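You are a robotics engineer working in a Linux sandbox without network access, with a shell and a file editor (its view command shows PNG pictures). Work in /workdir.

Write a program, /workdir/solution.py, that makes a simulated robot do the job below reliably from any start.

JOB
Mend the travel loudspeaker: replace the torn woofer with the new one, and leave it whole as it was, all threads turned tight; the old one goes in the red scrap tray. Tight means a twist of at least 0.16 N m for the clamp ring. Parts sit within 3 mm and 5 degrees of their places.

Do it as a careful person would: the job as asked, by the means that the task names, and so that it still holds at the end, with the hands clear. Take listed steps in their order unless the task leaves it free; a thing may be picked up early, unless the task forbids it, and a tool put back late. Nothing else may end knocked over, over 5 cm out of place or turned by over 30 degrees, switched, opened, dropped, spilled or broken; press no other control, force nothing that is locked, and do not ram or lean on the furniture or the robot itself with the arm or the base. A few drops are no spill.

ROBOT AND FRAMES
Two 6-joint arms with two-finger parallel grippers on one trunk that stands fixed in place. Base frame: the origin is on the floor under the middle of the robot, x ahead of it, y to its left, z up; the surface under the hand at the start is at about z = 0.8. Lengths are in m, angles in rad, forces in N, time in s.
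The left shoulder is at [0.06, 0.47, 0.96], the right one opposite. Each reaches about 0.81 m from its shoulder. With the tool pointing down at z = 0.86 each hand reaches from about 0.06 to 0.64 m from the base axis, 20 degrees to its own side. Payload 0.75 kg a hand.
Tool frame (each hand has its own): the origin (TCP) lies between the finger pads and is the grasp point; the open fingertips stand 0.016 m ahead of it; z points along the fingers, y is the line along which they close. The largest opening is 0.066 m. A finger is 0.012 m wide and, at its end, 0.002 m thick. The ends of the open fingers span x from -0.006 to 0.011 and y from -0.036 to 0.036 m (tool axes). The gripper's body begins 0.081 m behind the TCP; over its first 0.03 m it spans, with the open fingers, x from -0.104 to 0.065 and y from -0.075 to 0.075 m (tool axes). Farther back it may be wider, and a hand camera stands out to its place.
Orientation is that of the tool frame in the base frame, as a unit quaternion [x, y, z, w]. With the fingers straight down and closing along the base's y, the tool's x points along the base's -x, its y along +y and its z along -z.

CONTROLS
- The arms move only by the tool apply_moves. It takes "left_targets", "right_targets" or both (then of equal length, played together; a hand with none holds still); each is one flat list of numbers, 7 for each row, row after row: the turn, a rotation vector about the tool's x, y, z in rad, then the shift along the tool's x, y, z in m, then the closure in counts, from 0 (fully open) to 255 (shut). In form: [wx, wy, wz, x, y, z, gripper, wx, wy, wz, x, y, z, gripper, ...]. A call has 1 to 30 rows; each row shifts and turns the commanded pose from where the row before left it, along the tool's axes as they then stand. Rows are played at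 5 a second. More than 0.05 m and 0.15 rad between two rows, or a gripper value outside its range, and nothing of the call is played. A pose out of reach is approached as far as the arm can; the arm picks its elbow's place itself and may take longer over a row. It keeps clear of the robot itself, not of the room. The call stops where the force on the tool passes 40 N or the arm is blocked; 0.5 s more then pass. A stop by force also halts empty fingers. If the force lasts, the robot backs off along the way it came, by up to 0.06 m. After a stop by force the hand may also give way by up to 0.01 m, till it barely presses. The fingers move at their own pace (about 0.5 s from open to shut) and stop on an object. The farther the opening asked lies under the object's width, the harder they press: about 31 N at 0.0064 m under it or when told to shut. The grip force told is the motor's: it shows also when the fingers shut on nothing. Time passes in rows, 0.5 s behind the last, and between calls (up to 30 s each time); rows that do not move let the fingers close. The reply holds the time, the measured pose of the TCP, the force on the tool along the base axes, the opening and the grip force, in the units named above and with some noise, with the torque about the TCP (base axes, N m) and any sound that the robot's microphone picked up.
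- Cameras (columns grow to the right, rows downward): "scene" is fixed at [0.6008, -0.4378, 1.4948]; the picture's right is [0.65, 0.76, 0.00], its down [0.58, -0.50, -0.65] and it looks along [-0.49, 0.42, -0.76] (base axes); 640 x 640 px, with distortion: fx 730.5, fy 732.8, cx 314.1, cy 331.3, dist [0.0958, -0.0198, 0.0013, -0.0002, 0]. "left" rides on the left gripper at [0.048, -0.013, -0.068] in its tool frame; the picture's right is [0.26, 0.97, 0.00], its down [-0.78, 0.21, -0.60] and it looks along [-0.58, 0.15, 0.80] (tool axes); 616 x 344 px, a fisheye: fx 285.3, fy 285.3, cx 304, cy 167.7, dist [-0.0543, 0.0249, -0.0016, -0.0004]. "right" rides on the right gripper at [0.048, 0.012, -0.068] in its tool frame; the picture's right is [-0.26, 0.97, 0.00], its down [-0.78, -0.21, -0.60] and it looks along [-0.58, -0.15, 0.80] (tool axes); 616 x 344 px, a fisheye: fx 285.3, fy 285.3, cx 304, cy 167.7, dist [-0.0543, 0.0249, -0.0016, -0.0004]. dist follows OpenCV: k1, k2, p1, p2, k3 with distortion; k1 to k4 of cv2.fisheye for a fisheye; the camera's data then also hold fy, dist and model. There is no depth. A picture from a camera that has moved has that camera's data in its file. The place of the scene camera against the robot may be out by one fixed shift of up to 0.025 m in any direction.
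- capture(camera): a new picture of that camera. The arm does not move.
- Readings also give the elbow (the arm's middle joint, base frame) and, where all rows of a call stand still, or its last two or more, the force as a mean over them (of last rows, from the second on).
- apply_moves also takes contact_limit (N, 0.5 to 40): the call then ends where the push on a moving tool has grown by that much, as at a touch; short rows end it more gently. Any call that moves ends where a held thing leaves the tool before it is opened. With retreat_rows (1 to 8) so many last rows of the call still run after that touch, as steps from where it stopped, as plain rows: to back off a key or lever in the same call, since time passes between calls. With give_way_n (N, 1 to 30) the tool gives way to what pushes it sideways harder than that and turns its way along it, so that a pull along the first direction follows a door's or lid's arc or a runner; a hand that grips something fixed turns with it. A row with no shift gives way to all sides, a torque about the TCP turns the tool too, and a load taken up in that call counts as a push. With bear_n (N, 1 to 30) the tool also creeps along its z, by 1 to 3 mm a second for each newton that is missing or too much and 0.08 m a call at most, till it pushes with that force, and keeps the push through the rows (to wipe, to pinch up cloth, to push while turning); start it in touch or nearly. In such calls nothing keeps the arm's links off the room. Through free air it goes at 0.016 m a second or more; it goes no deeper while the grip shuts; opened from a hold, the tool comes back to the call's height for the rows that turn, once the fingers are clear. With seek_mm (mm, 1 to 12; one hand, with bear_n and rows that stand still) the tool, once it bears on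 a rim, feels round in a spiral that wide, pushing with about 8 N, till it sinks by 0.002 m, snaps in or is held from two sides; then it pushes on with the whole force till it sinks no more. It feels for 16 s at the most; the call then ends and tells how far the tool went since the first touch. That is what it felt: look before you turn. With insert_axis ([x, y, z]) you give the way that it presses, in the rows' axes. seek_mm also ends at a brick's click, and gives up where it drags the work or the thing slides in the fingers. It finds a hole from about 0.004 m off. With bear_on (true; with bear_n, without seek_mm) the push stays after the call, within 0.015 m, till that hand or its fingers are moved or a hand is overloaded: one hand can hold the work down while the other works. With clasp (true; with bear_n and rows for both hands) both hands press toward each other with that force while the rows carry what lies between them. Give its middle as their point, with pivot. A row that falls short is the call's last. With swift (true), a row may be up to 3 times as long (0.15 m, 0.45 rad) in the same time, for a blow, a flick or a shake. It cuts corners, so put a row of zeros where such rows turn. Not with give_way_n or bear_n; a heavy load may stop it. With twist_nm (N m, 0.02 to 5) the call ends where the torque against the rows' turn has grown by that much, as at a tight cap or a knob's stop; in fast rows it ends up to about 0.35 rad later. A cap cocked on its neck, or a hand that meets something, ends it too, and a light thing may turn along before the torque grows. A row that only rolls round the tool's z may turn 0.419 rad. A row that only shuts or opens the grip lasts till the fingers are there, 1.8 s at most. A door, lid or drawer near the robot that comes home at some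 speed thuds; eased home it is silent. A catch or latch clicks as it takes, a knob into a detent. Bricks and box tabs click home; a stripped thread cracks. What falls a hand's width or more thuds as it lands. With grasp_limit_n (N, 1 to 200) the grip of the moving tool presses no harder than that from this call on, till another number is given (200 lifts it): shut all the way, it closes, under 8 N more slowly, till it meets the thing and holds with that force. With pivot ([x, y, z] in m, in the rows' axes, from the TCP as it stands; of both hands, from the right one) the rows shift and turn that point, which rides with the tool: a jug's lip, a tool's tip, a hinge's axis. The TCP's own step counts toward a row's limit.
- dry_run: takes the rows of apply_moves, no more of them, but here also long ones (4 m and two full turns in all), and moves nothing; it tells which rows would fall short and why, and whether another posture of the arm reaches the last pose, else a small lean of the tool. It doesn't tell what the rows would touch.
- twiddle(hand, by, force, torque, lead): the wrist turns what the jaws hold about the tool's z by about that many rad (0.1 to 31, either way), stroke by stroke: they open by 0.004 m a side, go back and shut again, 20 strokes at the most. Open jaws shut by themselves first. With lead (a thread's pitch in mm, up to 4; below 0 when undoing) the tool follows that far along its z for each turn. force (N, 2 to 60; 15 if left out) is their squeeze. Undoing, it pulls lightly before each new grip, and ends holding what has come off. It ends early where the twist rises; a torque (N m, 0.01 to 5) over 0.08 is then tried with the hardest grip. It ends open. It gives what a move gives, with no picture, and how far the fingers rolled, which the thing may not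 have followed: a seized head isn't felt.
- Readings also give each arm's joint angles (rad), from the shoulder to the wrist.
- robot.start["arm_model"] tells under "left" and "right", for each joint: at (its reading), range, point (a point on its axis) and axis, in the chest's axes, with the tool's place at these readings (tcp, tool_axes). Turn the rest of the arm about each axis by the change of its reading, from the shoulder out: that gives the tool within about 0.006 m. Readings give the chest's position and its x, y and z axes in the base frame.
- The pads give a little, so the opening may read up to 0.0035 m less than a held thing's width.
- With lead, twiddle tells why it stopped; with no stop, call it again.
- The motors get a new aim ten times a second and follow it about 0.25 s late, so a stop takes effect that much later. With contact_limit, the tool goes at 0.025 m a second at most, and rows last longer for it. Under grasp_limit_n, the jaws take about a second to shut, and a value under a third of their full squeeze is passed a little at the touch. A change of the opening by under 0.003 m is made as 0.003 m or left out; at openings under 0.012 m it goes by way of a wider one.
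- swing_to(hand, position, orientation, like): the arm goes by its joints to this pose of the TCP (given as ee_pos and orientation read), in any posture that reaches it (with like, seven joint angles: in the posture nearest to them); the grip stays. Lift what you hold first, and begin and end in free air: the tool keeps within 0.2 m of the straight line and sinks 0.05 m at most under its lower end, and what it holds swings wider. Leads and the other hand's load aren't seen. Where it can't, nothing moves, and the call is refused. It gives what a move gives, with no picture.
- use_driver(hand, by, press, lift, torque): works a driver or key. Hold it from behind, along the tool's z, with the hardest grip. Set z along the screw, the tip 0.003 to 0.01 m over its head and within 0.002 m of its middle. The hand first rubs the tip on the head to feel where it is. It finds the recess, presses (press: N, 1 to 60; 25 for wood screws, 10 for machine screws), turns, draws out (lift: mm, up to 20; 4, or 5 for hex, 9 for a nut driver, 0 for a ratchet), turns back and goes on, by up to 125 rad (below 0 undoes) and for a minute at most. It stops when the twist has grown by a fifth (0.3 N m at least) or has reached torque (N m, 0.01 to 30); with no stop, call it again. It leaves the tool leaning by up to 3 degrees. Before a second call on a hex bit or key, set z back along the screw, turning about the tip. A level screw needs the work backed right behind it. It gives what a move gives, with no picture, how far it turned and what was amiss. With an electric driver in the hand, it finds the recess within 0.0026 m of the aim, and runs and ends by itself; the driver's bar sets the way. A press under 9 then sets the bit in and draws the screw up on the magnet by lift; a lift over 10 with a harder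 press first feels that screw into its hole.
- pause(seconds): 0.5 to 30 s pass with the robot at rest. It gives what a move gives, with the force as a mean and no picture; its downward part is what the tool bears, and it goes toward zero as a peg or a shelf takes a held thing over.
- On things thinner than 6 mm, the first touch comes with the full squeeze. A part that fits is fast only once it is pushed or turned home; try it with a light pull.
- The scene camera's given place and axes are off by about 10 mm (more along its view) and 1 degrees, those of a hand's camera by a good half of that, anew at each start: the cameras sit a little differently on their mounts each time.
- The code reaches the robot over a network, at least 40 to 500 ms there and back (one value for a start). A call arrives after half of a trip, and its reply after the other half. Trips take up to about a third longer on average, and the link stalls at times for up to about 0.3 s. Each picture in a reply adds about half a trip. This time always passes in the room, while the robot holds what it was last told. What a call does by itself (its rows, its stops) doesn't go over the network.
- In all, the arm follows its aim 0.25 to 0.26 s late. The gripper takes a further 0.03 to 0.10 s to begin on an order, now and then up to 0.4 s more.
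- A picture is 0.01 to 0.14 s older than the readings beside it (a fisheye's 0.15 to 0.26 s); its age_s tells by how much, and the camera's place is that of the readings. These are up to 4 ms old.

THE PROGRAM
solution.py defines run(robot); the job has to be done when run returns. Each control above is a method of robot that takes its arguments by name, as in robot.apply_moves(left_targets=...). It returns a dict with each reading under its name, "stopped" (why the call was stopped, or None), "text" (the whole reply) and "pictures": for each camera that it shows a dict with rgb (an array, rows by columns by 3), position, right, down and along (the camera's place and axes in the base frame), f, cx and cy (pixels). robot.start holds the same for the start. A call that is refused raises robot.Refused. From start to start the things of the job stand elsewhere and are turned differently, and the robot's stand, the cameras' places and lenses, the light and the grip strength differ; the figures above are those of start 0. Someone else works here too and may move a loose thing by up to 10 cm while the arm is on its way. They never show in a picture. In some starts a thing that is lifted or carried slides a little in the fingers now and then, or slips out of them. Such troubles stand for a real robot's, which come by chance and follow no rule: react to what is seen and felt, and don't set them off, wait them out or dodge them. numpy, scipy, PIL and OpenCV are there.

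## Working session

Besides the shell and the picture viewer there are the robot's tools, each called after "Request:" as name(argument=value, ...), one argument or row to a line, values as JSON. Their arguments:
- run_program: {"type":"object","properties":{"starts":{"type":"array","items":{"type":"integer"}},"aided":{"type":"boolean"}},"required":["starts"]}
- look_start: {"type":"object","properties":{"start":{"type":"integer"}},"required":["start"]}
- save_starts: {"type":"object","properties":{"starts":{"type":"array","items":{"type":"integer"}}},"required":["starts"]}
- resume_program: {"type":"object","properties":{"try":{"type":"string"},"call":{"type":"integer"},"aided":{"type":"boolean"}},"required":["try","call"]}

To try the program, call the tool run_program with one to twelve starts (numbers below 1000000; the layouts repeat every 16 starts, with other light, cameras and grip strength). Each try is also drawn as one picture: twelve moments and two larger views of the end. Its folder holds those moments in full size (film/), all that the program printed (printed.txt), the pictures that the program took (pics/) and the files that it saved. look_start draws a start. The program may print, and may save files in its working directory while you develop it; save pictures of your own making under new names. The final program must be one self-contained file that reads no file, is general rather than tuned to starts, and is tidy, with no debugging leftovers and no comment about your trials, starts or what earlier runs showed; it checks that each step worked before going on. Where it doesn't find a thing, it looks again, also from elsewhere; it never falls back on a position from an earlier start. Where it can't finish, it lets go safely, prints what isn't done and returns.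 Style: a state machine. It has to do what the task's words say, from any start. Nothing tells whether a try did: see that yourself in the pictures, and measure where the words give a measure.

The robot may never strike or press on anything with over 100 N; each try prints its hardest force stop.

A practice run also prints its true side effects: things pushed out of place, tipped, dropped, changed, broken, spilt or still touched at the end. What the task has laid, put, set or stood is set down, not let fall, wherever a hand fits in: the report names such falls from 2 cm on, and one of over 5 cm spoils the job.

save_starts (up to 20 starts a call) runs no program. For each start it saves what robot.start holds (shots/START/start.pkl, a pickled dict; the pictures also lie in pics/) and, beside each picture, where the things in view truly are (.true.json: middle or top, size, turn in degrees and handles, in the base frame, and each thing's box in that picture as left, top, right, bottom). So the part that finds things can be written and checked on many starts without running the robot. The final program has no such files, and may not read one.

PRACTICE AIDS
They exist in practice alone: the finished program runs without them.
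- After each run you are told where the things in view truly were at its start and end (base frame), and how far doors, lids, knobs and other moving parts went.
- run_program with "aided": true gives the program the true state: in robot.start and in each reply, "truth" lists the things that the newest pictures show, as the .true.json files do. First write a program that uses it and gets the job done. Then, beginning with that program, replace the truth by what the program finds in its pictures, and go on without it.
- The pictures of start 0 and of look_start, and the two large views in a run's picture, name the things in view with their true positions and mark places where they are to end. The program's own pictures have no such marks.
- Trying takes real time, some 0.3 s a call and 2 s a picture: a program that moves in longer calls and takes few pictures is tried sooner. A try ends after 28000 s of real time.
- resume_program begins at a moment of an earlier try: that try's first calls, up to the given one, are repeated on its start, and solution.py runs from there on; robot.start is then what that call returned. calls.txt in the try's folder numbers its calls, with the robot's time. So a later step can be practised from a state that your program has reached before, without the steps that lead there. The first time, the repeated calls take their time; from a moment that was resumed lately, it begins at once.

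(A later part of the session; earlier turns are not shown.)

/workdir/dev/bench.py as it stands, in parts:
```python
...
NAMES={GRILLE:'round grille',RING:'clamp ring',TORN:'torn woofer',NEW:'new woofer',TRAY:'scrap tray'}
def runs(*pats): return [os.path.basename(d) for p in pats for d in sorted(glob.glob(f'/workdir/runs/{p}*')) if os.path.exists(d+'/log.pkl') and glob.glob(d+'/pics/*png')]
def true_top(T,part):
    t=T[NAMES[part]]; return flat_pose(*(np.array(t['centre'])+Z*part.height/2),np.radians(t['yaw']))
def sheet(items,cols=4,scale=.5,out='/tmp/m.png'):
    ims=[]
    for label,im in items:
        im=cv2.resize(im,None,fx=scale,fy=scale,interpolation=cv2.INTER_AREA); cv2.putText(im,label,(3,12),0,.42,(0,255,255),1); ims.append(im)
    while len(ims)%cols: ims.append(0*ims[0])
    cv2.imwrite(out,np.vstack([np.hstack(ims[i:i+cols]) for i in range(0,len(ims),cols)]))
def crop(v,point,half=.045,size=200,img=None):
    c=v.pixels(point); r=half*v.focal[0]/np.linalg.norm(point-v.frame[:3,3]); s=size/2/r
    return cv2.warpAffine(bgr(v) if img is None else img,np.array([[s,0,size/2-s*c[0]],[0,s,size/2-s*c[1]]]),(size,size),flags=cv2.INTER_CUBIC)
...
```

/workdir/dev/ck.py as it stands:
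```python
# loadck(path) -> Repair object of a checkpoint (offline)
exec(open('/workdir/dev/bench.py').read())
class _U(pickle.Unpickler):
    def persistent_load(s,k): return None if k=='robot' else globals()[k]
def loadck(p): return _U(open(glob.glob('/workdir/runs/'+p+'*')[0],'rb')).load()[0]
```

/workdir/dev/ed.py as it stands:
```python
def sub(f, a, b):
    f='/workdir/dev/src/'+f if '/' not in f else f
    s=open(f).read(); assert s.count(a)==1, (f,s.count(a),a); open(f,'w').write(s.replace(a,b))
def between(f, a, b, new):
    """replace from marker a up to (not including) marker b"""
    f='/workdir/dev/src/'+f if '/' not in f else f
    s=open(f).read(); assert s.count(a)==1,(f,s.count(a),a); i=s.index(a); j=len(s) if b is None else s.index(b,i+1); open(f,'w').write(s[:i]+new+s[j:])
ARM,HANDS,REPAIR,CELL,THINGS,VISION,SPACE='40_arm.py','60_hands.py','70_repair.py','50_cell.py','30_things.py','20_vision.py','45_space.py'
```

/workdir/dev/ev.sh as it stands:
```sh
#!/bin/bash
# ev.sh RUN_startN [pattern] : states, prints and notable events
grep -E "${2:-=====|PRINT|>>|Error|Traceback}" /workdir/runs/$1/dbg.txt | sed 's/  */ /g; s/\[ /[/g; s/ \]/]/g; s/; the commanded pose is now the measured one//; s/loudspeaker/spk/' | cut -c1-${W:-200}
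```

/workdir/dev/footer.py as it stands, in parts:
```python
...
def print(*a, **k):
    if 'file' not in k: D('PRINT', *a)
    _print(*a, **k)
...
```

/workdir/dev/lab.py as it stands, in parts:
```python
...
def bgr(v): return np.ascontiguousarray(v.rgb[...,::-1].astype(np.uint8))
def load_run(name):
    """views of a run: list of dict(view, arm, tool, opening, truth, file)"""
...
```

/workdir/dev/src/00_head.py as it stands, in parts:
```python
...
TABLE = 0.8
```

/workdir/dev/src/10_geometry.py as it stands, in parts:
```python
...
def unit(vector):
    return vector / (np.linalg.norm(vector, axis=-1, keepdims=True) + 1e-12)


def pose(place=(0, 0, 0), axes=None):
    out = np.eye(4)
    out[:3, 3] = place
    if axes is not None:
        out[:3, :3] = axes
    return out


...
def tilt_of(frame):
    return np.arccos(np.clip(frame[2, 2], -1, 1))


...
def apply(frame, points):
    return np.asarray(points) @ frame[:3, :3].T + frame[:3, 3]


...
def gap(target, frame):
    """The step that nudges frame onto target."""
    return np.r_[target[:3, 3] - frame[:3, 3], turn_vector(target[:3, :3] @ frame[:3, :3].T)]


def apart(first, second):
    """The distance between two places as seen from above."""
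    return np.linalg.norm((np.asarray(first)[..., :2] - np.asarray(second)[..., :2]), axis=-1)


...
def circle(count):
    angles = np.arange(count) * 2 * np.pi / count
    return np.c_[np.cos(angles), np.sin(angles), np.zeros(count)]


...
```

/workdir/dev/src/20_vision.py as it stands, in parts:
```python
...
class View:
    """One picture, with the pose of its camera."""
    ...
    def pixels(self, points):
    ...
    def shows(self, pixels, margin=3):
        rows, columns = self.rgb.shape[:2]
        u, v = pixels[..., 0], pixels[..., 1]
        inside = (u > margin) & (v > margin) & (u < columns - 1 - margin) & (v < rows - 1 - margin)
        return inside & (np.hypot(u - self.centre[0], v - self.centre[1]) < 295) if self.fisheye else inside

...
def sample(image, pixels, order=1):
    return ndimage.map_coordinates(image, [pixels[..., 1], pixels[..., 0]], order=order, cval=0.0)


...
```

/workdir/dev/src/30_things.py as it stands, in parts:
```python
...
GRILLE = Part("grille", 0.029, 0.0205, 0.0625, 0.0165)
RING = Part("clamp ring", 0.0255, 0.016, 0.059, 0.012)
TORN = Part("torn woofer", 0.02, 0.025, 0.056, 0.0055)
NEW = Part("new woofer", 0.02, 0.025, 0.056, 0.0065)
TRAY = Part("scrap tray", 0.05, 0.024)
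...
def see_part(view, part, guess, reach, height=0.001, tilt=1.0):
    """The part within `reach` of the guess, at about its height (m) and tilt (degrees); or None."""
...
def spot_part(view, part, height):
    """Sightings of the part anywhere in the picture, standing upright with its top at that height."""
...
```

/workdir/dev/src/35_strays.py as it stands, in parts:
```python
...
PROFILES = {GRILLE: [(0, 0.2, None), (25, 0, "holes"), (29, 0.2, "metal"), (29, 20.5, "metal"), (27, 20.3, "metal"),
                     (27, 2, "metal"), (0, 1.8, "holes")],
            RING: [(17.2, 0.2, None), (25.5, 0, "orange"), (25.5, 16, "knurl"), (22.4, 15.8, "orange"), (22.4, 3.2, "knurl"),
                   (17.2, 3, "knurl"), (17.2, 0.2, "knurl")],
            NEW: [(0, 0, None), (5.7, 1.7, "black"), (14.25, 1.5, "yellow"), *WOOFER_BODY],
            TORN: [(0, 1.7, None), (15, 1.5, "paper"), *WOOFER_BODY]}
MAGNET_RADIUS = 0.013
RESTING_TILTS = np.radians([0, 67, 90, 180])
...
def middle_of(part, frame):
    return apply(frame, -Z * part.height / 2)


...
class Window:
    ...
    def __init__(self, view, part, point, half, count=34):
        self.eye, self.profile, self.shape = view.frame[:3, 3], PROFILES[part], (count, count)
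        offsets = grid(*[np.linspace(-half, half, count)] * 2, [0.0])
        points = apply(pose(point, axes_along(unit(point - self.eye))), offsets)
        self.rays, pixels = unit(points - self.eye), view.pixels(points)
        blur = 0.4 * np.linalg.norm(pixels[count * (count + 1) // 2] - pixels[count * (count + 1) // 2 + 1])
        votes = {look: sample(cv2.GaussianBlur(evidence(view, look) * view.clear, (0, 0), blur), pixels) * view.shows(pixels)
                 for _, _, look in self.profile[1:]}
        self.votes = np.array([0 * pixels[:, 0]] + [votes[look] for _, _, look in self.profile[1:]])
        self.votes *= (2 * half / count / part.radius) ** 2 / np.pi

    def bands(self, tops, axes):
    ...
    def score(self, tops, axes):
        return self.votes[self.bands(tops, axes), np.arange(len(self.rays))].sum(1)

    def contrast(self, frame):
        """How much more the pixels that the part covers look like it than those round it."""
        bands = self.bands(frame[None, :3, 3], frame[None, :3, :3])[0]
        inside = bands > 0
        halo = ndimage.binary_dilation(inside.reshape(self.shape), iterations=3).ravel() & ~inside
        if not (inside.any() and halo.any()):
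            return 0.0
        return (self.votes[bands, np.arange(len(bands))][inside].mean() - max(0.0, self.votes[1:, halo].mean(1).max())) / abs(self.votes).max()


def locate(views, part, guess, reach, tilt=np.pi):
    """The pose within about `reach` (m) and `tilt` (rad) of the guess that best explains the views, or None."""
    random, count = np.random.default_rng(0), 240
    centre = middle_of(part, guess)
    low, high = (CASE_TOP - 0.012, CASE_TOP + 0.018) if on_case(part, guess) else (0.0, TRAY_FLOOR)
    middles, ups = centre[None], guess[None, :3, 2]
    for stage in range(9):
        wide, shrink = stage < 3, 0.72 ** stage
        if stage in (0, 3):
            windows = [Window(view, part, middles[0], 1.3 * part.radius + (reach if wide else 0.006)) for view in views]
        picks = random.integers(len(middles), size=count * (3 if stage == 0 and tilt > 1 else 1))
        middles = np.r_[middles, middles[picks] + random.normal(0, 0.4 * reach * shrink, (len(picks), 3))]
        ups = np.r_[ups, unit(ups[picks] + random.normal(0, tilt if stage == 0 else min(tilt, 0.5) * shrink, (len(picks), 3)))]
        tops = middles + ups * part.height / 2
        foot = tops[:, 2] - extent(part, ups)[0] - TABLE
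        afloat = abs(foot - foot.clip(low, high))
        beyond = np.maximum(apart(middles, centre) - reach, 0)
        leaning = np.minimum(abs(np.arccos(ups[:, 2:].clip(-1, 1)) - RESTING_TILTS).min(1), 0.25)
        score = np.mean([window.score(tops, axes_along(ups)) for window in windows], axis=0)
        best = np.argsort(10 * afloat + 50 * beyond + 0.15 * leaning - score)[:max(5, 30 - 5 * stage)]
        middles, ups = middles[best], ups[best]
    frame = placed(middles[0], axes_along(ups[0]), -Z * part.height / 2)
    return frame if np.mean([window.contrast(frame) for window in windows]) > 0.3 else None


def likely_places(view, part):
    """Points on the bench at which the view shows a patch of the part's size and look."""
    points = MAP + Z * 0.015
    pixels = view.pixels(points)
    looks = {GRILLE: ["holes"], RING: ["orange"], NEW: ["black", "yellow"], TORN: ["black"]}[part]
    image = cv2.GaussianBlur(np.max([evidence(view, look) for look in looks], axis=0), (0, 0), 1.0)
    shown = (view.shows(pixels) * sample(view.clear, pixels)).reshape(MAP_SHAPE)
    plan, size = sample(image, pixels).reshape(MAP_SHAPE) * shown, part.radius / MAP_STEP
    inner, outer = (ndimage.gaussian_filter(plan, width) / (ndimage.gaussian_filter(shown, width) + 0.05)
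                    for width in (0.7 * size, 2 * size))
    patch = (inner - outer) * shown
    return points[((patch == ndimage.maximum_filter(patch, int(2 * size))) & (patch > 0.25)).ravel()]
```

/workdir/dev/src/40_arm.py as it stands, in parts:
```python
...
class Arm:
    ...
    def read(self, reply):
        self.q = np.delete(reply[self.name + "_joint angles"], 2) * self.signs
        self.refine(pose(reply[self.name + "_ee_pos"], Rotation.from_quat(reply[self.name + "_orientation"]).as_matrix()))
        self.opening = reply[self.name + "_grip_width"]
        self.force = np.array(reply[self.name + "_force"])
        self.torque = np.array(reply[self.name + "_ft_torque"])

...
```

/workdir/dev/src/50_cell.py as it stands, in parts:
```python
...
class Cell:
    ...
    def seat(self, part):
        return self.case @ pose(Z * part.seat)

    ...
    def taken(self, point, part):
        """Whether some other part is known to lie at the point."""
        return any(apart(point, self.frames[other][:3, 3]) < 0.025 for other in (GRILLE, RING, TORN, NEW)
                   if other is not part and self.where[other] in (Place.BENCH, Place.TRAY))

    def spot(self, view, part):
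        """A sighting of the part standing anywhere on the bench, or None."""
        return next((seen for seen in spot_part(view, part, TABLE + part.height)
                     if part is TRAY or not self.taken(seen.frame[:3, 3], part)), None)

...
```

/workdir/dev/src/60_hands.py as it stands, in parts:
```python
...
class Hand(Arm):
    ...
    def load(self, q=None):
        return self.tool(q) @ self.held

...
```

```bash
cd /workdir; cat > /tmp/ed5.py <<'EOF'
exec(open('/workdir/dev/ed.py').read())
STR='35_strays.py'
sub(CELL, "if part is TRAY or not self.taken(seen.frame[:3, 3], part)), None)", "if (seen.support >= 100 if part is TRAY else not self.taken(seen.frame[:3, 3], part))), None)")
between(STR, '    def contrast(self, frame):', 'def locate', '''    def match(self, frame):
        """How well the pixels that the part covers look like it, and how far its telling look stands out from the surroundings."""
        bands = self.bands(frame[None, :3, 3], frame[None, :3, :3])[0]
        inside, telling = bands > 0, np.isin(bands, self.telling)
        halo = ndimage.binary_dilation(inside.reshape(self.shape), iterations=3).ravel() & ~inside
        if not (telling.any() and halo.any()):
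            return 0.0, 0.0
        votes = self.votes[bands, np.arange(len(bands))]
        return votes[inside].mean(), votes[telling].mean() - self.votes[self.telling][:, halo].mean()


''')
sub(STR, '''        self.votes *= (2 * half / count / part.radius) ** 2 / np.pi
''', '''        self.telling = [index for index, (_, _, look) in enumerate(self.profile) if look in TELLING[part]]
        self.weight = (2 * half / count / part.radius) ** 2 / np.pi
''')
sub(STR, "np.arange(len(self.rays))].sum(1)", "np.arange(len(self.rays))].sum(1) * self.weight")
sub(STR, '''MAGNET_RADIUS = 0.013''', '''TELLING = {GRILLE: ["holes"], RING: ["orange"], NEW: ["black", "yellow"], TORN: ["black"]}
MAGNET_RADIUS = 0.013''')
sub(STR, '''    looks = {GRILLE: ["holes"], RING: ["orange"], NEW: ["black", "yellow"], TORN: ["black"]}[part]
''', '')
sub(STR, "for look in looks], axis=0)", "for look in TELLING[part]], axis=0)")
sub(STR, '''    return frame if np.mean([window.contrast(frame) for window in windows]) > 0.3 else None
''', '''    global LAST
    LAST = np.mean([window.match(frame) for window in windows], axis=0)
    return frame
''')
EOF
python3 /tmp/ed5.py; cat > /tmp/b9.py <<'EOF'
exec(open('/workdir/dev/bench.py').read())
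rng=np.random.default_rng(int(sys.argv[1])); out=[]
allv=[(r,p) for r in runs('057','051','050','049','043') for p in load_run(r)]
for part in (TORN,NEW,RING,GRILLE):
    nt=nf=0
    for i in rng.permutation(len(allv)):
        r,p=allv[i]; T,v=p['truth'],p['view']
        if NAMES[part] not in T or p['opening']<.06: continue
        c=np.array(T[NAMES[part]]['centre']); px=v.pixels(c)
        covered=any(NAMES[o] in T and o!=part and apart(T[NAMES[o]]['centre'],c)<.02 and T[NAMES[o]]['centre'][2]>c[2] for o in (GRILLE,RING))
        if nt<22 and not covered and v.shows(px,30) and sample(v.clear,px[None])[0]>.5 and np.linalg.norm(c-v.frame[:3,3])<.33 and c[2]<.86:
            f=locate([v],part,pose(c+Z*part.height/2),.025); nt+=1
            out.append((part.name,1,r,p['pic'],*LAST,np.linalg.norm(middle_of(part,f)-c),np.degrees(tilt_of(f))-T[NAMES[part]]['tilt'],np.linalg.norm(c-v.frame[:3,3]),crop(v,middle_of(part,f),.04,120)))
        if nf<22:
            lp=[x for x in likely_places(v,part) if apart(x,c)>.06 and v.shows(v.pixels(x),15) and x[0]>.2 and np.linalg.norm(x-v.frame[:3,3])<.4]
            if lp:
                x=lp[rng.integers(len(lp))]; f=locate([v],part,pose(x+Z*part.height/2),.025); nf+=1
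                out.append((part.name,0,r,p['pic'],*LAST,0,0,0,crop(v,middle_of(part,f),.04,120)))
        if nt>=22 and nf>=22: break
pickle.dump(out,open(f'/tmp/b9_{sys.argv[1]}.pkl','wb'))
EOF
(OMP_NUM_THREADS=1 python3 /tmp/b9.py 0 & OMP_NUM_THREADS=1 python3 /tmp/b9.py 1; wait); cat > /tmp/b10.py <<'EOF'
exec(open('/workdir/dev/bench.py').read())
out=pickle.load(open('/tmp/b9_0.pkl','rb'))+pickle.load(open('/tmp/b9_1.pkl','rb')); items=[]
for part in (TORN,NEW,RING,GRILLE):
    t=[o for o in out if o[0]==part.name and o[1]]; f=[o for o in out if o[0]==part.name and not o[1]]
    a=np.array([o[4:9] for o in t]); b=np.array([o[4:6] for o in f])
    print(part.name,'true fit',np.percentile(a[:,0],[0,10,50]),'stand',np.percentile(a[:,1],[0,10,50]),'false',np.percentile(b[:,0],[50,90,100]),np.percentile(b[:,1],[50,90,100]),'tilt err',np.percentile(abs(a[:,3]),[50,80,90,100]))
    for o in sorted(t,key=lambda o:min(o[4]*2,o[5]))[:5]+sorted(f,key=lambda o:-min(o[4]*2,o[5]))[:6]: items.append((f'{o[1]} {o[4]:.2f} {o[5]:.2f}',o[-1]))
sheet(items,11,1)
EOF
python3 /tmp/b10.py
```

```text
bash:  8789 Killed                     OMP_NUM_THREADS=1 python3 /tmp/b9.py 1
bash:  8788 Killed                     OMP_NUM_THREADS=1 python3 /tmp/b9.py 0
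Traceback (most recent call last):
  File "/tmp/b10.py", line 2, in <module>
    out=pickle.load(open('/tmp/b9_0.pkl','rb'))+pickle.load(open('/tmp/b9_1.pkl','rb')); items=[]
                    ~~~~^^^^^^^^^^^^^^^^^^^^^^
FileNotFoundError: [Errno 2] No such file or directory: '/tmp/b9_0.pkl'
```

View /tmp/m.png

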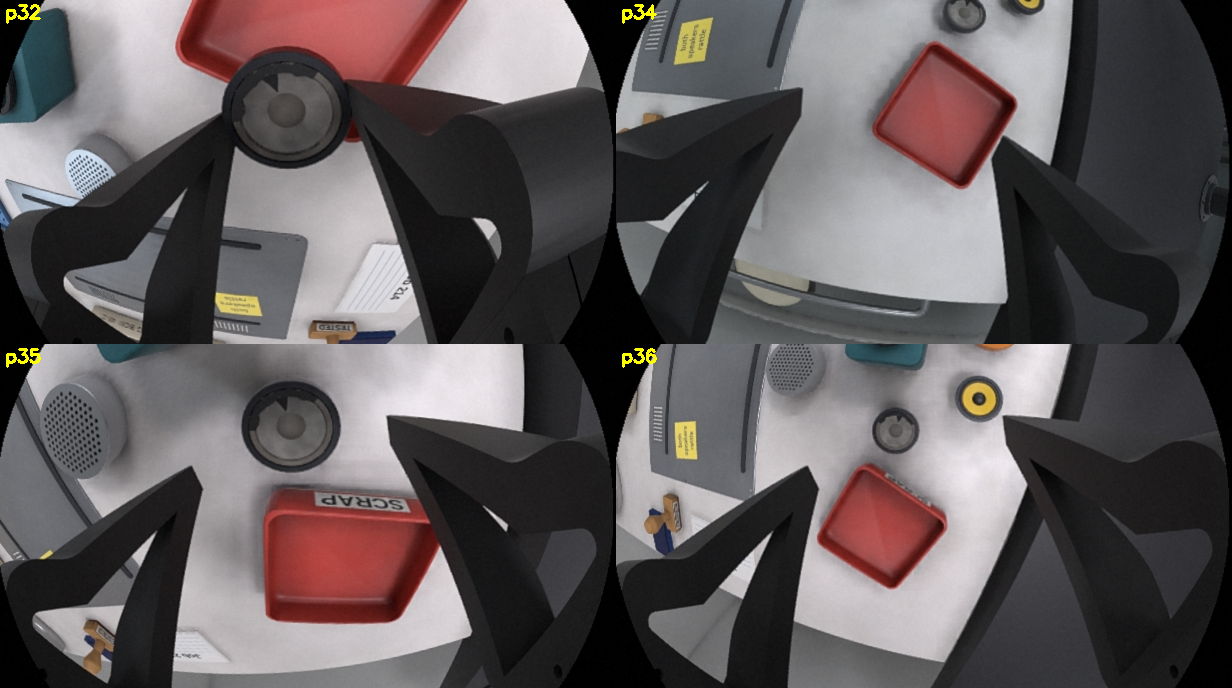

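```bash
cd /workdir; cat > /tmp/b9.py <<'EOF'
exec(open('/workdir/dev/bench.py').read())
k=int(sys.argv[1]); rng=np.random.default_rng(k); out=[]
for r in runs('057','051','050','049','043')[k::2]:
  V=load_run(r)
  for part in (TORN,NEW,RING,GRILLE):
    nt=nf=0
    for i in rng.permutation(len(V))[:40]:
        p=V[i]; T,v=p['truth'],p['view']
        if NAMES[part] not in T or p['opening']<.06: continue
        c=np.array(T[NAMES[part]]['centre']); px=v.pixels(c)
        covered=any(NAMES[o] in T and o!=part and apart(T[NAMES[o]]['centre'],c)<.02 and T[NAMES[o]]['centre'][2]>c[2] for o in (GRILLE,RING))
        if nt<3 and not covered and v.shows(px,30) and sample(v.clear,px[None])[0]>.5 and np.linalg.norm(c-v.frame[:3,3])<.33 and c[2]<.86:
            f=locate([v],part,pose(c+Z*part.height/2),.025); nt+=1
            out.append((part.name,1,r,p['pic'],*LAST,np.linalg.norm(middle_of(part,f)-c),np.degrees(tilt_of(f))-T[NAMES[part]]['tilt'],np.linalg.norm(c-v.frame[:3,3]),crop(v,middle_of(part,f),.04,120)))
        if nf<3:
            lp=[x for x in likely_places(v,part) if apart(x,c)>.06 and v.shows(v.pixels(x),15) and x[0]>.2 and np.linalg.norm(x-v.frame[:3,3])<.4]
            if lp:
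                x=lp[rng.integers(len(lp))]; f=locate([v],part,pose(x+Z*part.height/2),.025); nf+=1
                out.append((part.name,0,r,p['pic'],*LAST,0,0,0,crop(v,middle_of(part,f),.04,120)))
        for a in list(v.__dict__):
            if a not in ('rgb','focal','centre','dist','fisheye','frame','clear'): del v.__dict__[a]
        if nt>=3 and nf>=3: break
  del V
pickle.dump(out,open(f'/tmp/b9_{k}.pkl','wb'))
EOF
free -m | head -2; (OMP_NUM_THREADS=1 python3 /tmp/b9.py 0 & OMP_NUM_THREADS=1 python3 /tmp/b9.py 1; wait); python3 /tmp/b10.py
```

```text
               total        used        free      shared  buff/cache   available
Mem:            3984         350        3546          13         311        3634
torn woofer true fit [0.31 0.37 0.6 ] stand [0.79 1.06 1.48] false [0.41 0.78 0.78] [0.3  0.89 1.23] tilt err [  1.86  34.69  67.04 101.69]
new woofer true fit [0.34 0.45 0.63] stand [0.41 0.58 1.25] false [0.31 0.64 0.69] [0.69 1.01 1.52] tilt err [  2.09   6.73  89.52 138.45]
clamp ring true fit [0.   0.63 0.8 ] stand [0.   1.28 1.73] false [0.68 0.87 0.98] [0.69 1.19 1.27] tilt err [  1.14  90.68 178.65 179.84]
grille true fit [0.22 0.4  0.56] stand [0.85 1.19 1.62] false [0.22 0.36 0.59] [1.07 1.49 1.67] tilt err [  1.06   2.75  66.86 179.49]
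```

View /tmp/m.png

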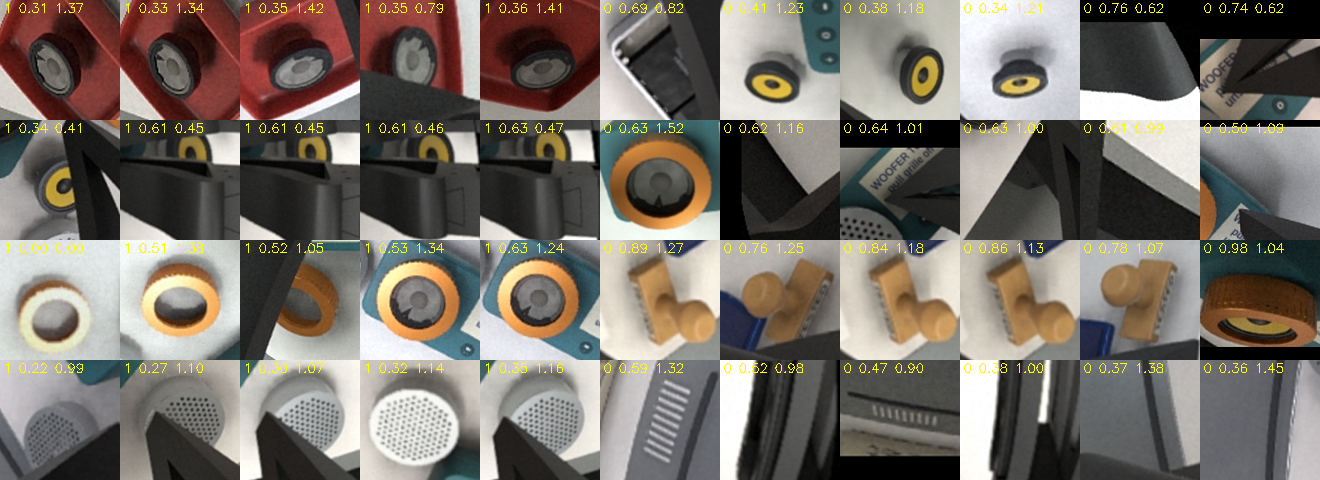

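```bash
cd /workdir; for s in 6 7 8; do echo "-- $s"; W=400 dev/ev.sh 057_start$s "=====|PRINT|>>" | sed -n '/INSERT/,$p' | head -14 | sed -E 's/spk.*\| new/new/' | cut -c1-170; done
```

```text
-- 6
[172 p29 t338] ===== INSERT new [262 -66 812] y167 t0
[174 p30 t342] PRINT put the new woofer in: the new woofer is not where it was
[178 p30 t346] ===== SEARCH new [235 -13 812] y165 t0
[180 p31 t349] ===== INSERT new [235 -13 812] y165 t0
[214 p37 t396] ===== SEAT_RING new [352 -131 843] y-179 t0
[244 p43 t437] ===== TIGHTEN new [352 -131 843] y-179 t0
[313 p51 t576] >> apply_moves ['stopped in row 16 (right hand): the torque grew by the amount asked']
[344 p54 t613] ===== FIT_GRILLE new [351 -131 843] y179 t0
[375 p60 t656] ===== PRESS_GRILLE new [351 -130 843] y179 t0
[387 p61 t673] >> apply_moves ['heard: snap']
[390 p62 t677] ===== CHECK new [351 -130 843] y179 t0
[394 p63 t693] PRINT The spk is mended.
[394 p63 t693] ===== END new [351 -130 843] y179 t0
-- 7
[164 p29 t311] ===== INSERT new [247 -197 812] y12 t0
[167 p30 t322] PRINT put the new woofer in: the new woofer is not where it was
[171 p30 t326] ===== SEARCH new [247 -197 812] y12 t0
[175 p32 t334] ===== INSERT new [247 -197 812] y12 t0
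[192 p34 t360] >> apply_moves ['stopped in row 9 (right hand): the held thing left the tool']
[192 p34 t360] PRINT put the new woofer in: the right arm was stopped in row 9 (right hand): the held thing left the tool
[199 p34 t367] ===== SEARCH new [212 -144 812] y59 t180
[252 p58 t519] PRINT find a thing: the new woofer is nowhere to be seen
[256 p58 t526] ===== SEARCH new [212 -144 812] y59 t180
[300 p76 t663] PRINT find a thing: the new woofer is nowhere to be seen
[304 p76 t669] ===== SEARCH new [212 -144 812] y59 t180
[321 p84 t721] ===== STAND_UP new [212 -144 812] y59 t180
[323 p85 t726] PRINT stand a fallen part on the bench: the new woofer is not where it was
[327 p85 t730] ===== SEARCH new [212 -144 812] y59 t180
-- 8
[167 p29 t326] ===== INSERT new [354 -183 812] y61 t0
[169 p30 t332] PRINT put the new woofer in: the new woofer stands elsewhere than planned for
[173 p30 t336] ===== INSERT new [354 -183 812] y61 t0
[205 p36 t383] PRINT put the new woofer in: the new woofer does not sit right
[210 p36 t389] ===== STAND_UP new [329 -33 843] y70 t0
[233 p40 t424] ===== SEARCH new [403 -144 812] y58 t0
[239 p43 t433] ===== INSERT new [403 -144 812] y58 t0
[270 p49 t473] ===== SEAT_RING new [330 -32 843] y77 t0
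[307 p55 t517] ===== TIGHTEN new [330 -33 843] y77 t0
[375 p63 t642] >> apply_moves ['stopped in row 18 (right hand): the torque grew by the amount asked']
[412 p66 t685] ===== FIT_GRILLE new [330 -33 843] y71 t0
[443 p72 t724] ===== PRESS_GRILLE new [330 -33 843] y71 t0
[455 p73 t739] >> apply_moves ['heard: snap']
[458 p74 t743] ===== CHECK new [330 -33 843] y71 t0
```

```bash
cd /workdir; cat > /tmp/t.py <<'EOF'
exec(open('/workdir/dev/ck.py').read())
items=[]
for run in ('057_start7','057_start8'):
    for f in sorted(glob.glob(f'/workdir/runs/{run}/ck_0[01]*'))[:7]:
        r=loadck(f[14:]); print(os.path.basename(f),{p.name:f[:3,3].round(3).tolist() for p,f in r.cell.frames.items() if p in (NEW,TRAY)})
    V=load_run(run)
    for p in V[:30]:
        s=spot_part(p['view'],NEW,TABLE+NEW.height)
        if s: print(p['pic'],[(x.frame[:3,3].round(3).tolist(),x.support,round(x.share,2)) for x in s])
EOF
python3 /tmp/t.py 2>&1 | cut -c1-170
```

```text
ck_0002_SEARCH.pkl {}
ck_0003_CALIBRATE.pkl {}
ck_0017_PULL_GRILLE.pkl {'scrap tray': [0.294, 0.141, 0.824], 'new woofer': [0.568, -0.006, 0.825]}
ck_0059_UNSCREW.pkl {'scrap tray': [0.294, 0.141, 0.824], 'new woofer': [0.568, -0.006, 0.825]}
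ck_0140_SCRAP.pkl {'scrap tray': [0.294, 0.141, 0.824], 'new woofer': [0.568, -0.006, 0.825]}
ck_0164_INSERT.pkl {'scrap tray': [0.289, 0.141, 0.824], 'new woofer': [0.568, -0.006, 0.825]}
ck_0171_SEARCH.pkl {'scrap tray': [0.289, 0.141, 0.824], 'new woofer': [0.568, -0.006, 0.825]}
9 [([0.247, -0.195, 0.825], 72, np.float64(1.0))]
10 [([0.246, -0.197, 0.825], 72, np.float64(1.0))]
11 [([0.247, -0.198, 0.825], 68, np.float64(0.94))]
13 [([0.246, -0.197, 0.825], 72, np.float64(1.0))]
14 [([0.246, -0.198, 0.825], 72, np.float64(1.0))]
15 [([0.246, -0.197, 0.825], 72, np.float64(1.0))]
16 [([0.244, -0.192, 0.825], 72, np.float64(1.0))]
17 [([0.243, -0.192, 0.825], 72, np.float64(1.0))]
18 [([0.244, -0.189, 0.825], 72, np.float64(1.0))]
19 [([0.244, -0.189, 0.825], 72, np.float64(1.0))]
20 [([0.245, -0.192, 0.825], 72, np.float64(1.0))]
33 [([0.246, -0.199, 0.825], 72, np.float64(1.0))]
34 [([0.245, -0.199, 0.825], 72, np.float64(1.0))]
ck_0002_SEARCH.pkl {}
ck_0003_CALIBRATE.pkl {}
ck_0017_PULL_GRILLE.pkl {'scrap tray': [0.297, 0.201, 0.824], 'new woofer': [0.354, -0.179, 0.825]}
ck_0057_UNSCREW.pkl {'scrap tray': [0.297, 0.201, 0.824], 'new woofer': [0.356, -0.183, 0.825]}
ck_0143_SCRAP.pkl {'scrap tray': [0.297, 0.201, 0.824], 'new woofer': [0.553, 0.02, 0.825]}
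ck_0167_INSERT.pkl {'scrap tray': [0.292, 0.191, 0.824], 'new woofer': [0.553, 0.02, 0.825]}
ck_0173_INSERT.pkl {'scrap tray': [0.292, 0.191, 0.824], 'new woofer': [0.356, -0.175, 0.825]}
9 [([0.356, -0.182, 0.825], 72, np.float64(1.0))]
10 [([0.356, -0.181, 0.825], 72, np.float64(1.0))]
11 [([0.356, -0.181, 0.825], 72, np.float64(1.0))]
12 [([0.356, -0.183, 0.825], 64, np.float64(0.89))]
13 [([0.355, -0.181, 0.825], 72, np.float64(1.0))]
15 [([0.356, -0.182, 0.825], 72, np.float64(1.0))]
17 [([0.355, -0.182, 0.825], 72, np.float64(1.0))]
19 [([0.356, -0.181, 0.825], 72, np.float64(1.0))]
24 [([0.553, 0.02, 0.825], 40, np.float64(0.56))]
30 [([0.356, -0.175, 0.824], 50, np.float64(1.04))]
31 [([0.357, -0.18, 0.825], 72, np.float64(1.0))]
32 [([0.357, -0.181, 0.825], 72, np.float64(1.0))]
```

```bash
cd /workdir; cat > /tmp/t.py <<'EOF'
exec(open('/workdir/dev/ck.py').read())
items=[]
V=load_run('057_start7')
for p in V:
    if 35<=p['pic']<=95:
        v=p['view']; c=np.array(p['truth']['new woofer']['centre']); px=v.pixels(c)
        if v.shows(px,20) and len(items)<14:
            f=locate([v],NEW,pose(c+Z*.0125),.025)
            items.append((f"p{p['pic']} t{np.degrees(tilt_of(f)):.0f} {LAST[0]:.2f} {LAST[1]:.2f} d{np.linalg.norm(c-v.frame[:3,3]):.2f}",crop(v,c,.04,180)))
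V={p['pic']:p for p in load_run('057_start8')}
p=V[36]; v=p['view']; top=true_top(p['truth'],NEW); r=loadck('057_start8/ck_0210'); print(gap(r.cell.frames[NEW],r.cell.seat(NEW))*U)
s=see_part(v,NEW,r.cell.seat(NEW),.01,.003,5); print(gap(s.frame,r.cell.seat(NEW))*U,s.support,np.sqrt(np.diag(s.covariance))*U)
items.append(('8 p36',crop(v,top[:3,3],.03,180)))
sheet(items,5,1.2)
EOF
python3 /tmp/t.py
```

```text
[-1.7   0.27  5.44 -0.51  0.07 -8.37]Traceback (most recent call last):
  File "/tmp/t.py", line 12, in <module>
    s=see_part(v,NEW,r.cell.seat(NEW),.01,.003,5); print(gap(s.frame,r.cell.seat(NEW))*U,s.support,np.sqrt(np.diag(s.covariance))*U)
                                                             ^^^^^^^
AttributeError: 'NoneType' object has no attribute 'frame'
```

View /tmp/m.png

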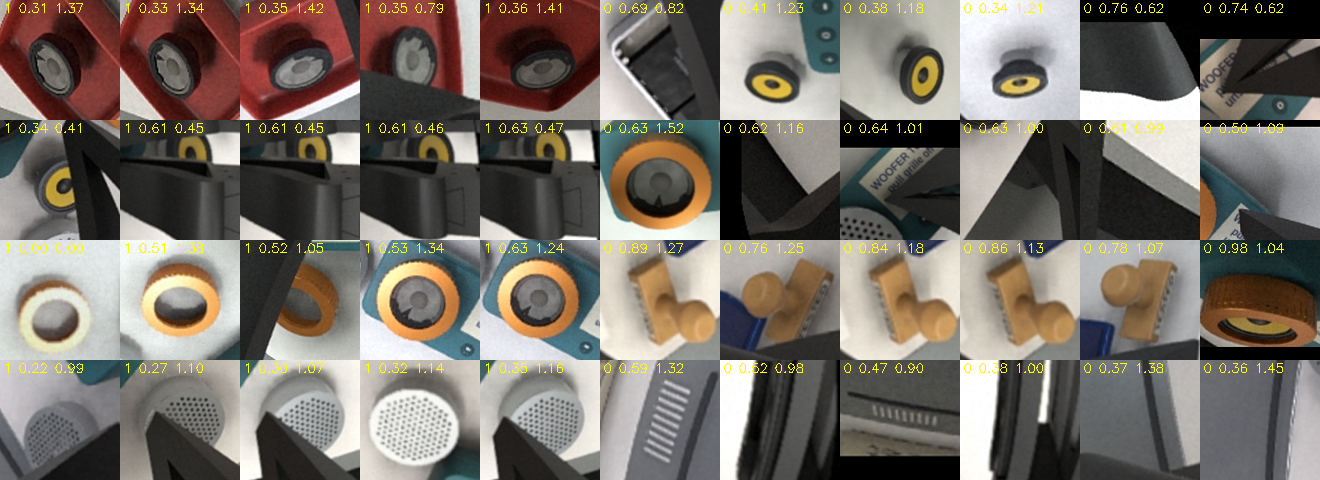

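```bash
cd /workdir; sed -i '/^s=see_part/d' /tmp/t.py; sed -i "s/^items.append(('8 p36'.*/items.append(('8 p36',crop(v,top[:3,3],.035,180)))/" /tmp/t.py; python3 /tmp/t.py; W=220 dev/ev.sh 057_start8 "learn|settle|PRINT" | sed -n '/^\[19[0-9]/,/^\[21/p' | cut -c1-170
```

```text
[-1.7   0.27  5.44 -0.51  0.07 -8.37]
[191 p34 t367] settle right 4 [0.4 0.7 1.5 -0.2 -0.2 0.2]
[192 p35 t367] learn right 123 0.98 miss [0. -0.1 0.1 -0.2 0.1 -0.] rest [-0. -0.1 0.1 -0.2 0.1 0.] case [332.5 -30.8] -19.6 err [-0.8 -0.1 -0.3 1.9 -0.1 1.] [0.3 2.3 -0.
[195 p35 t370] settle right 3 [0.3 0.2 0.6 0. -0.1 0.1]
[199 p35 t376] settle right 4 [-0. -0.2 0. -0.3 0.1 0.2]
[205 p36 t383] learn right 164 0.86 miss [-0.1 -0. -0. -0.1 -0. -0.1] rest [-0. -0. -0. -0.1 -0. -0.1] case [332.5 -30.8] -19.6 err [-0.8 -0.1 -0.3 1.9 -0.1 1.] [0.3 2.3 
[205 p36 t383] PRINT put the new woofer in: the new woofer does not sit right
[219 p38 t402] settle right 5 [-0.3 -0.2 -0.8 -0.4 0.1 0.3]
```

View /tmp/m.png

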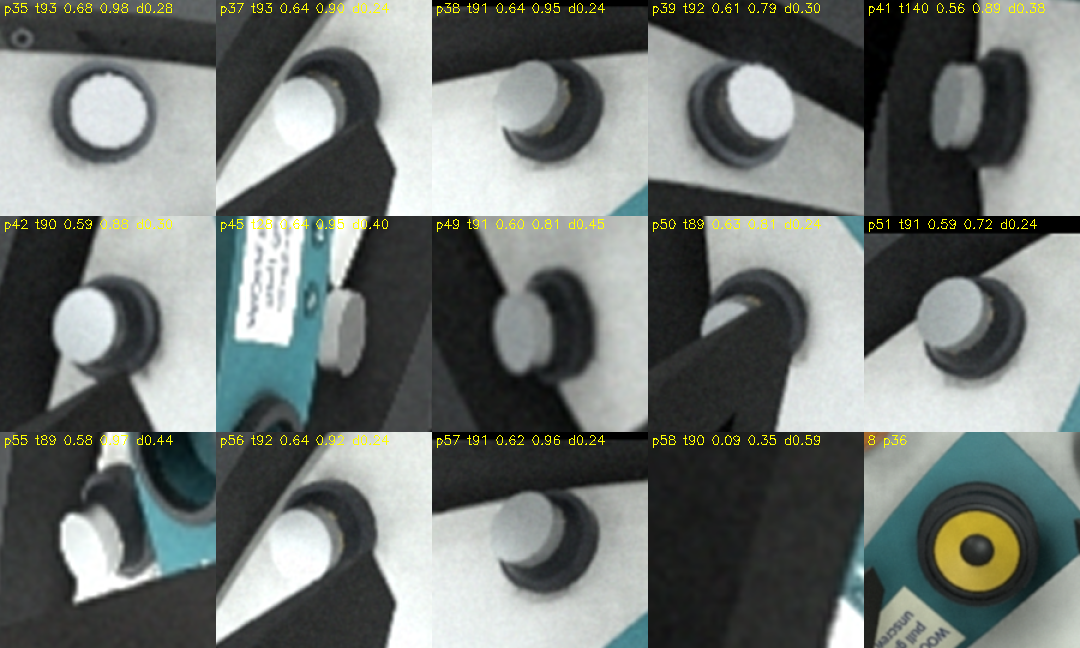

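```bash
cd /workdir; cat > dev/mkset.py <<'EOF'
# mkset.py RUNS... : adds views of static parts (and false clues) to /tmp/set.pkl
exec(open('/workdir/dev/bench.py').read())
rng=np.random.default_rng(0); out=[]
def pack(v): return dict(rgb=v.rgb.astype(np.uint8),**{k:v.__dict__[k] for k in ('focal','centre','dist','fisheye','frame')},clear=v.clear>.5)
for r in runs(*sys.argv[1:]):
  V=load_run(r)
  for part in (TORN,NEW,RING,GRILLE):
    groups={}
    for p in V:
        T,v=p['truth'],p['view']
        if NAMES[part] not in T or p['opening']<.06: continue
        t=T[NAMES[part]]; c=np.array(t['centre']); rim=v.pixels(c+circle(12)*part.radius)
        covered=any(NAMES[o] in T and o!=part and apart(T[NAMES[o]]['centre'],c)<.02 and T[NAMES[o]]['centre'][2]>c[2] for o in (GRILLE,RING))
        if not covered and (v.shows(rim)*sample(v.clear,rim)).mean()>.7 and np.linalg.norm(c-v.frame[:3,3])<.3 and c[2]<.87 and unit(v.frame[:3,3]-c)[2]>.65:
            groups.setdefault((*np.round(c/.004),round(t['tilt']/8)),[]).append((p,c,t['tilt']))
    for key,g in groups.items():
        odd=g[0][2]>10
        if not odd and rng.random()>(.45 if part is TORN else .2): continue
        for i in rng.permutation(len(g))[:6 if odd else 1]:
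            p,c,tilt=g[i]; d=unit(p['view'].frame[:3,3]-c)
            others=[o[0] for o in g if unit(o[0]['view'].frame[:3,3]-c)@d<.95 and o[0]['arm']==p['arm']]
            views=[p]+([others[rng.integers(len(others))]] if others else [])
            out.append(dict(part=part.name,run=r,pics=[q['pic'] for q in views],views=[pack(q['view']) for q in views],c=c,tilt=tilt))
    n=0
    for i in rng.permutation(len(V))[:6]:
        p=V[i]; T,v=p['truth'],p['view']
        if NAMES[part] not in T or p['opening']<.06 or n: continue
        c=np.array(T[NAMES[part]]['centre'])
        lp=[x for x in likely_places(v,part) if all(apart(x,T[NAMES[o]]['centre'])>.05 for o in (TORN,NEW,RING,GRILLE) if NAMES[o] in T) and v.shows(v.pixels(x),15) and x[0]>.2 and np.linalg.norm(x-v.frame[:3,3])<.35]
        if lp and rng.random()<.6: out.append(dict(part=part.name,run=r,pics=[p['pic']],views=[pack(v)],c=lp[rng.integers(len(lp))],tilt=None)); n+=1
  del V
pickle.dump(out,open('/tmp/set.pkl','wb')); print(len(out),Counter((o['part'],o['tilt'] if o['tilt'] is None else round(o['tilt']/10)*10,len(o['views'])) for o in out))
EOF
python3 dev/mkset.py 057 051 050 049 043
cat > dev/tset.py <<'EOF'
# tset.py : locate() on /tmp/set.pkl
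exec(open('/workdir/dev/bench.py').read())
import multiprocessing as mp
S=pickle.load(open('/tmp/set.pkl','rb')); PARTS={p.name:p for p in (TORN,NEW,RING,GRILLE)}
def unpack(d):
    v=View.__new__(View); v.__dict__.update(d); v.rgb=v.rgb.astype(np.float32); v.clear=v.clear.astype(np.float32); return v
def draw(v,part,f,c):
    im=bgr(v)
    for r,d,_ in PROFILES[part]:
        if d<2 or d>15.5:
            for u in v.pixels(apply(f,circle(20)*r*1e-3-Z*d*1e-3)): cv2.circle(im,tuple(np.round(u).astype(int).tolist()),0,(255,0,255) if d<2 else (0,255,0),-1)
    return crop(v,c,.04,130,img=im)
def one(a):
    i,n=a; o=S[i]; part=PARTS[o['part']]; vs=[unpack(d) for d in o['views'][:n]]; t0=time.time()
    f=locate(vs,part,pose(o['c']+Z*part.height/2+[.005,-.005,0]),.025)
    e=None if o['tilt'] is None else np.degrees(tilt_of(f))-o['tilt']
    return dict(i=i,n=n,part=part.name,tilt=o['tilt'],e=e,d=np.linalg.norm(middle_of(part,f)-o['c']),last=LAST,t=time.time()-t0,im=draw(vs[0],part,f,o['c']))
if __name__=='__main__':
    cv2.setNumThreads(1)
    jobs=[(i,n) for i,o in enumerate(S) for n in range(1,len(o['views'])+1) if not sys.argv[1:] or o['part'][0] in sys.argv[1]]
    R=mp.Pool(2).map(one,jobs,4); items=[]
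    for name in PARTS:
        t=[r for r in R if r['part']==name and r['tilt'] is not None]; f=[r for r in R if r['part']==name and r['tilt'] is None]
        if not t: continue
        bad=[r for r in t if abs(r['e'])>12 or r['d']>.016]; good=[r for r in t if not any(r is b for b in bad)]
        print(name,'bad single',sum(r['n']==1 for r in bad),'/',sum(r['n']==1 for r in t),'pair',sum(r['n']==2 for r in bad),'/',sum(r['n']==2 for r in t),'tilt err',np.percentile([abs(r['e']) for r in good],[50,90]),'t',round(np.mean([r['t'] for r in t]),1))
        print('   true',np.percentile([r['last'] for r in good],[0,10,50],axis=0).T.round(2).tolist(),'false',np.percentile([r['last'] for r in f],[50,90,100],axis=0).T.round(2).tolist())
        row=[(f"{r['i']}/{r['n']} {r['tilt']}{r['e']:+.0f}",r['im']) for r in sorted(bad,key=lambda r:-r['n'])[:5]]+[(f"T {r['last'].round(2)}",r['im']) for r in sorted(good,key=lambda r:r['last'][-1])[:2]]+[(f"F {r['last'].round(2)}",r['im']) for r in sorted(f,key=lambda r:-r['last'][-1])[:3]]
        items+=row+[('',0*row[0][1])]*(10-len(row))
    sheet(items,10,1)
EOF
OMP_NUM_THREADS=1 python3 dev/tset.py
```

```text
137 Counter({('torn woofer', None, 1): 21, ('new woofer', None, 1): 21, ('grille', None, 1): 20, ('grille', 20, 1): 9, ('torn woofer', 0, 1): 7, ('grille', 0, 1): 6, ('new woofer', 180, 2): 6, ('clamp ring', 0, 2): 6, ('torn woofer', 70, 2): 6, ('clamp ring', 180, 1): 6, ('new woofer', 0, 1): 5, ('grille', 0, 2): 5, ('torn woofer', 0, 2): 4, ('clamp ring', None, 1): 3, ('clamp ring', 0, 1): 3, ('new woofer', 70, 1): 3, ('new woofer', 70, 2): 3, ('new woofer', 0, 2): 2, ('grille', 10, 1): 1})
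torn woofer bad single 1 / 17 pair 0 / 10 tilt err [0.66 2.75] t 1.3
   true [[0.43, 0.5, 0.66], [0.7, 1.06, 1.45]] false [[0.52, 0.77, 0.78], [0.24, 0.43, 0.6]]
new woofer bad single 6 / 19 pair 5 / 11 tilt err [3.96 6.95] t 1.3
   true [[0.4, 0.48, 0.7], [0.67, 0.75, 1.0]] false [[0.33, 0.63, 0.64], [0.71, 0.97, 1.08]]
clamp ring bad single 0 / 15 pair 0 / 6 tilt err [0.9  1.47] t 1.0
   true [[0.67, 0.76, 0.83], [1.36, 1.46, 1.73]] false [[0.32, 0.58, 0.65], [0.71, 0.9, 0.95]]
grille bad single 6 / 21 pair 1 / 5 tilt err [1.09 4.83] t 1.0
   true [[0.53, 0.58, 0.68], [1.35, 1.42, 1.62]] false [[0.22, 0.43, 0.53], [1.04, 1.54, 1.77]]
```

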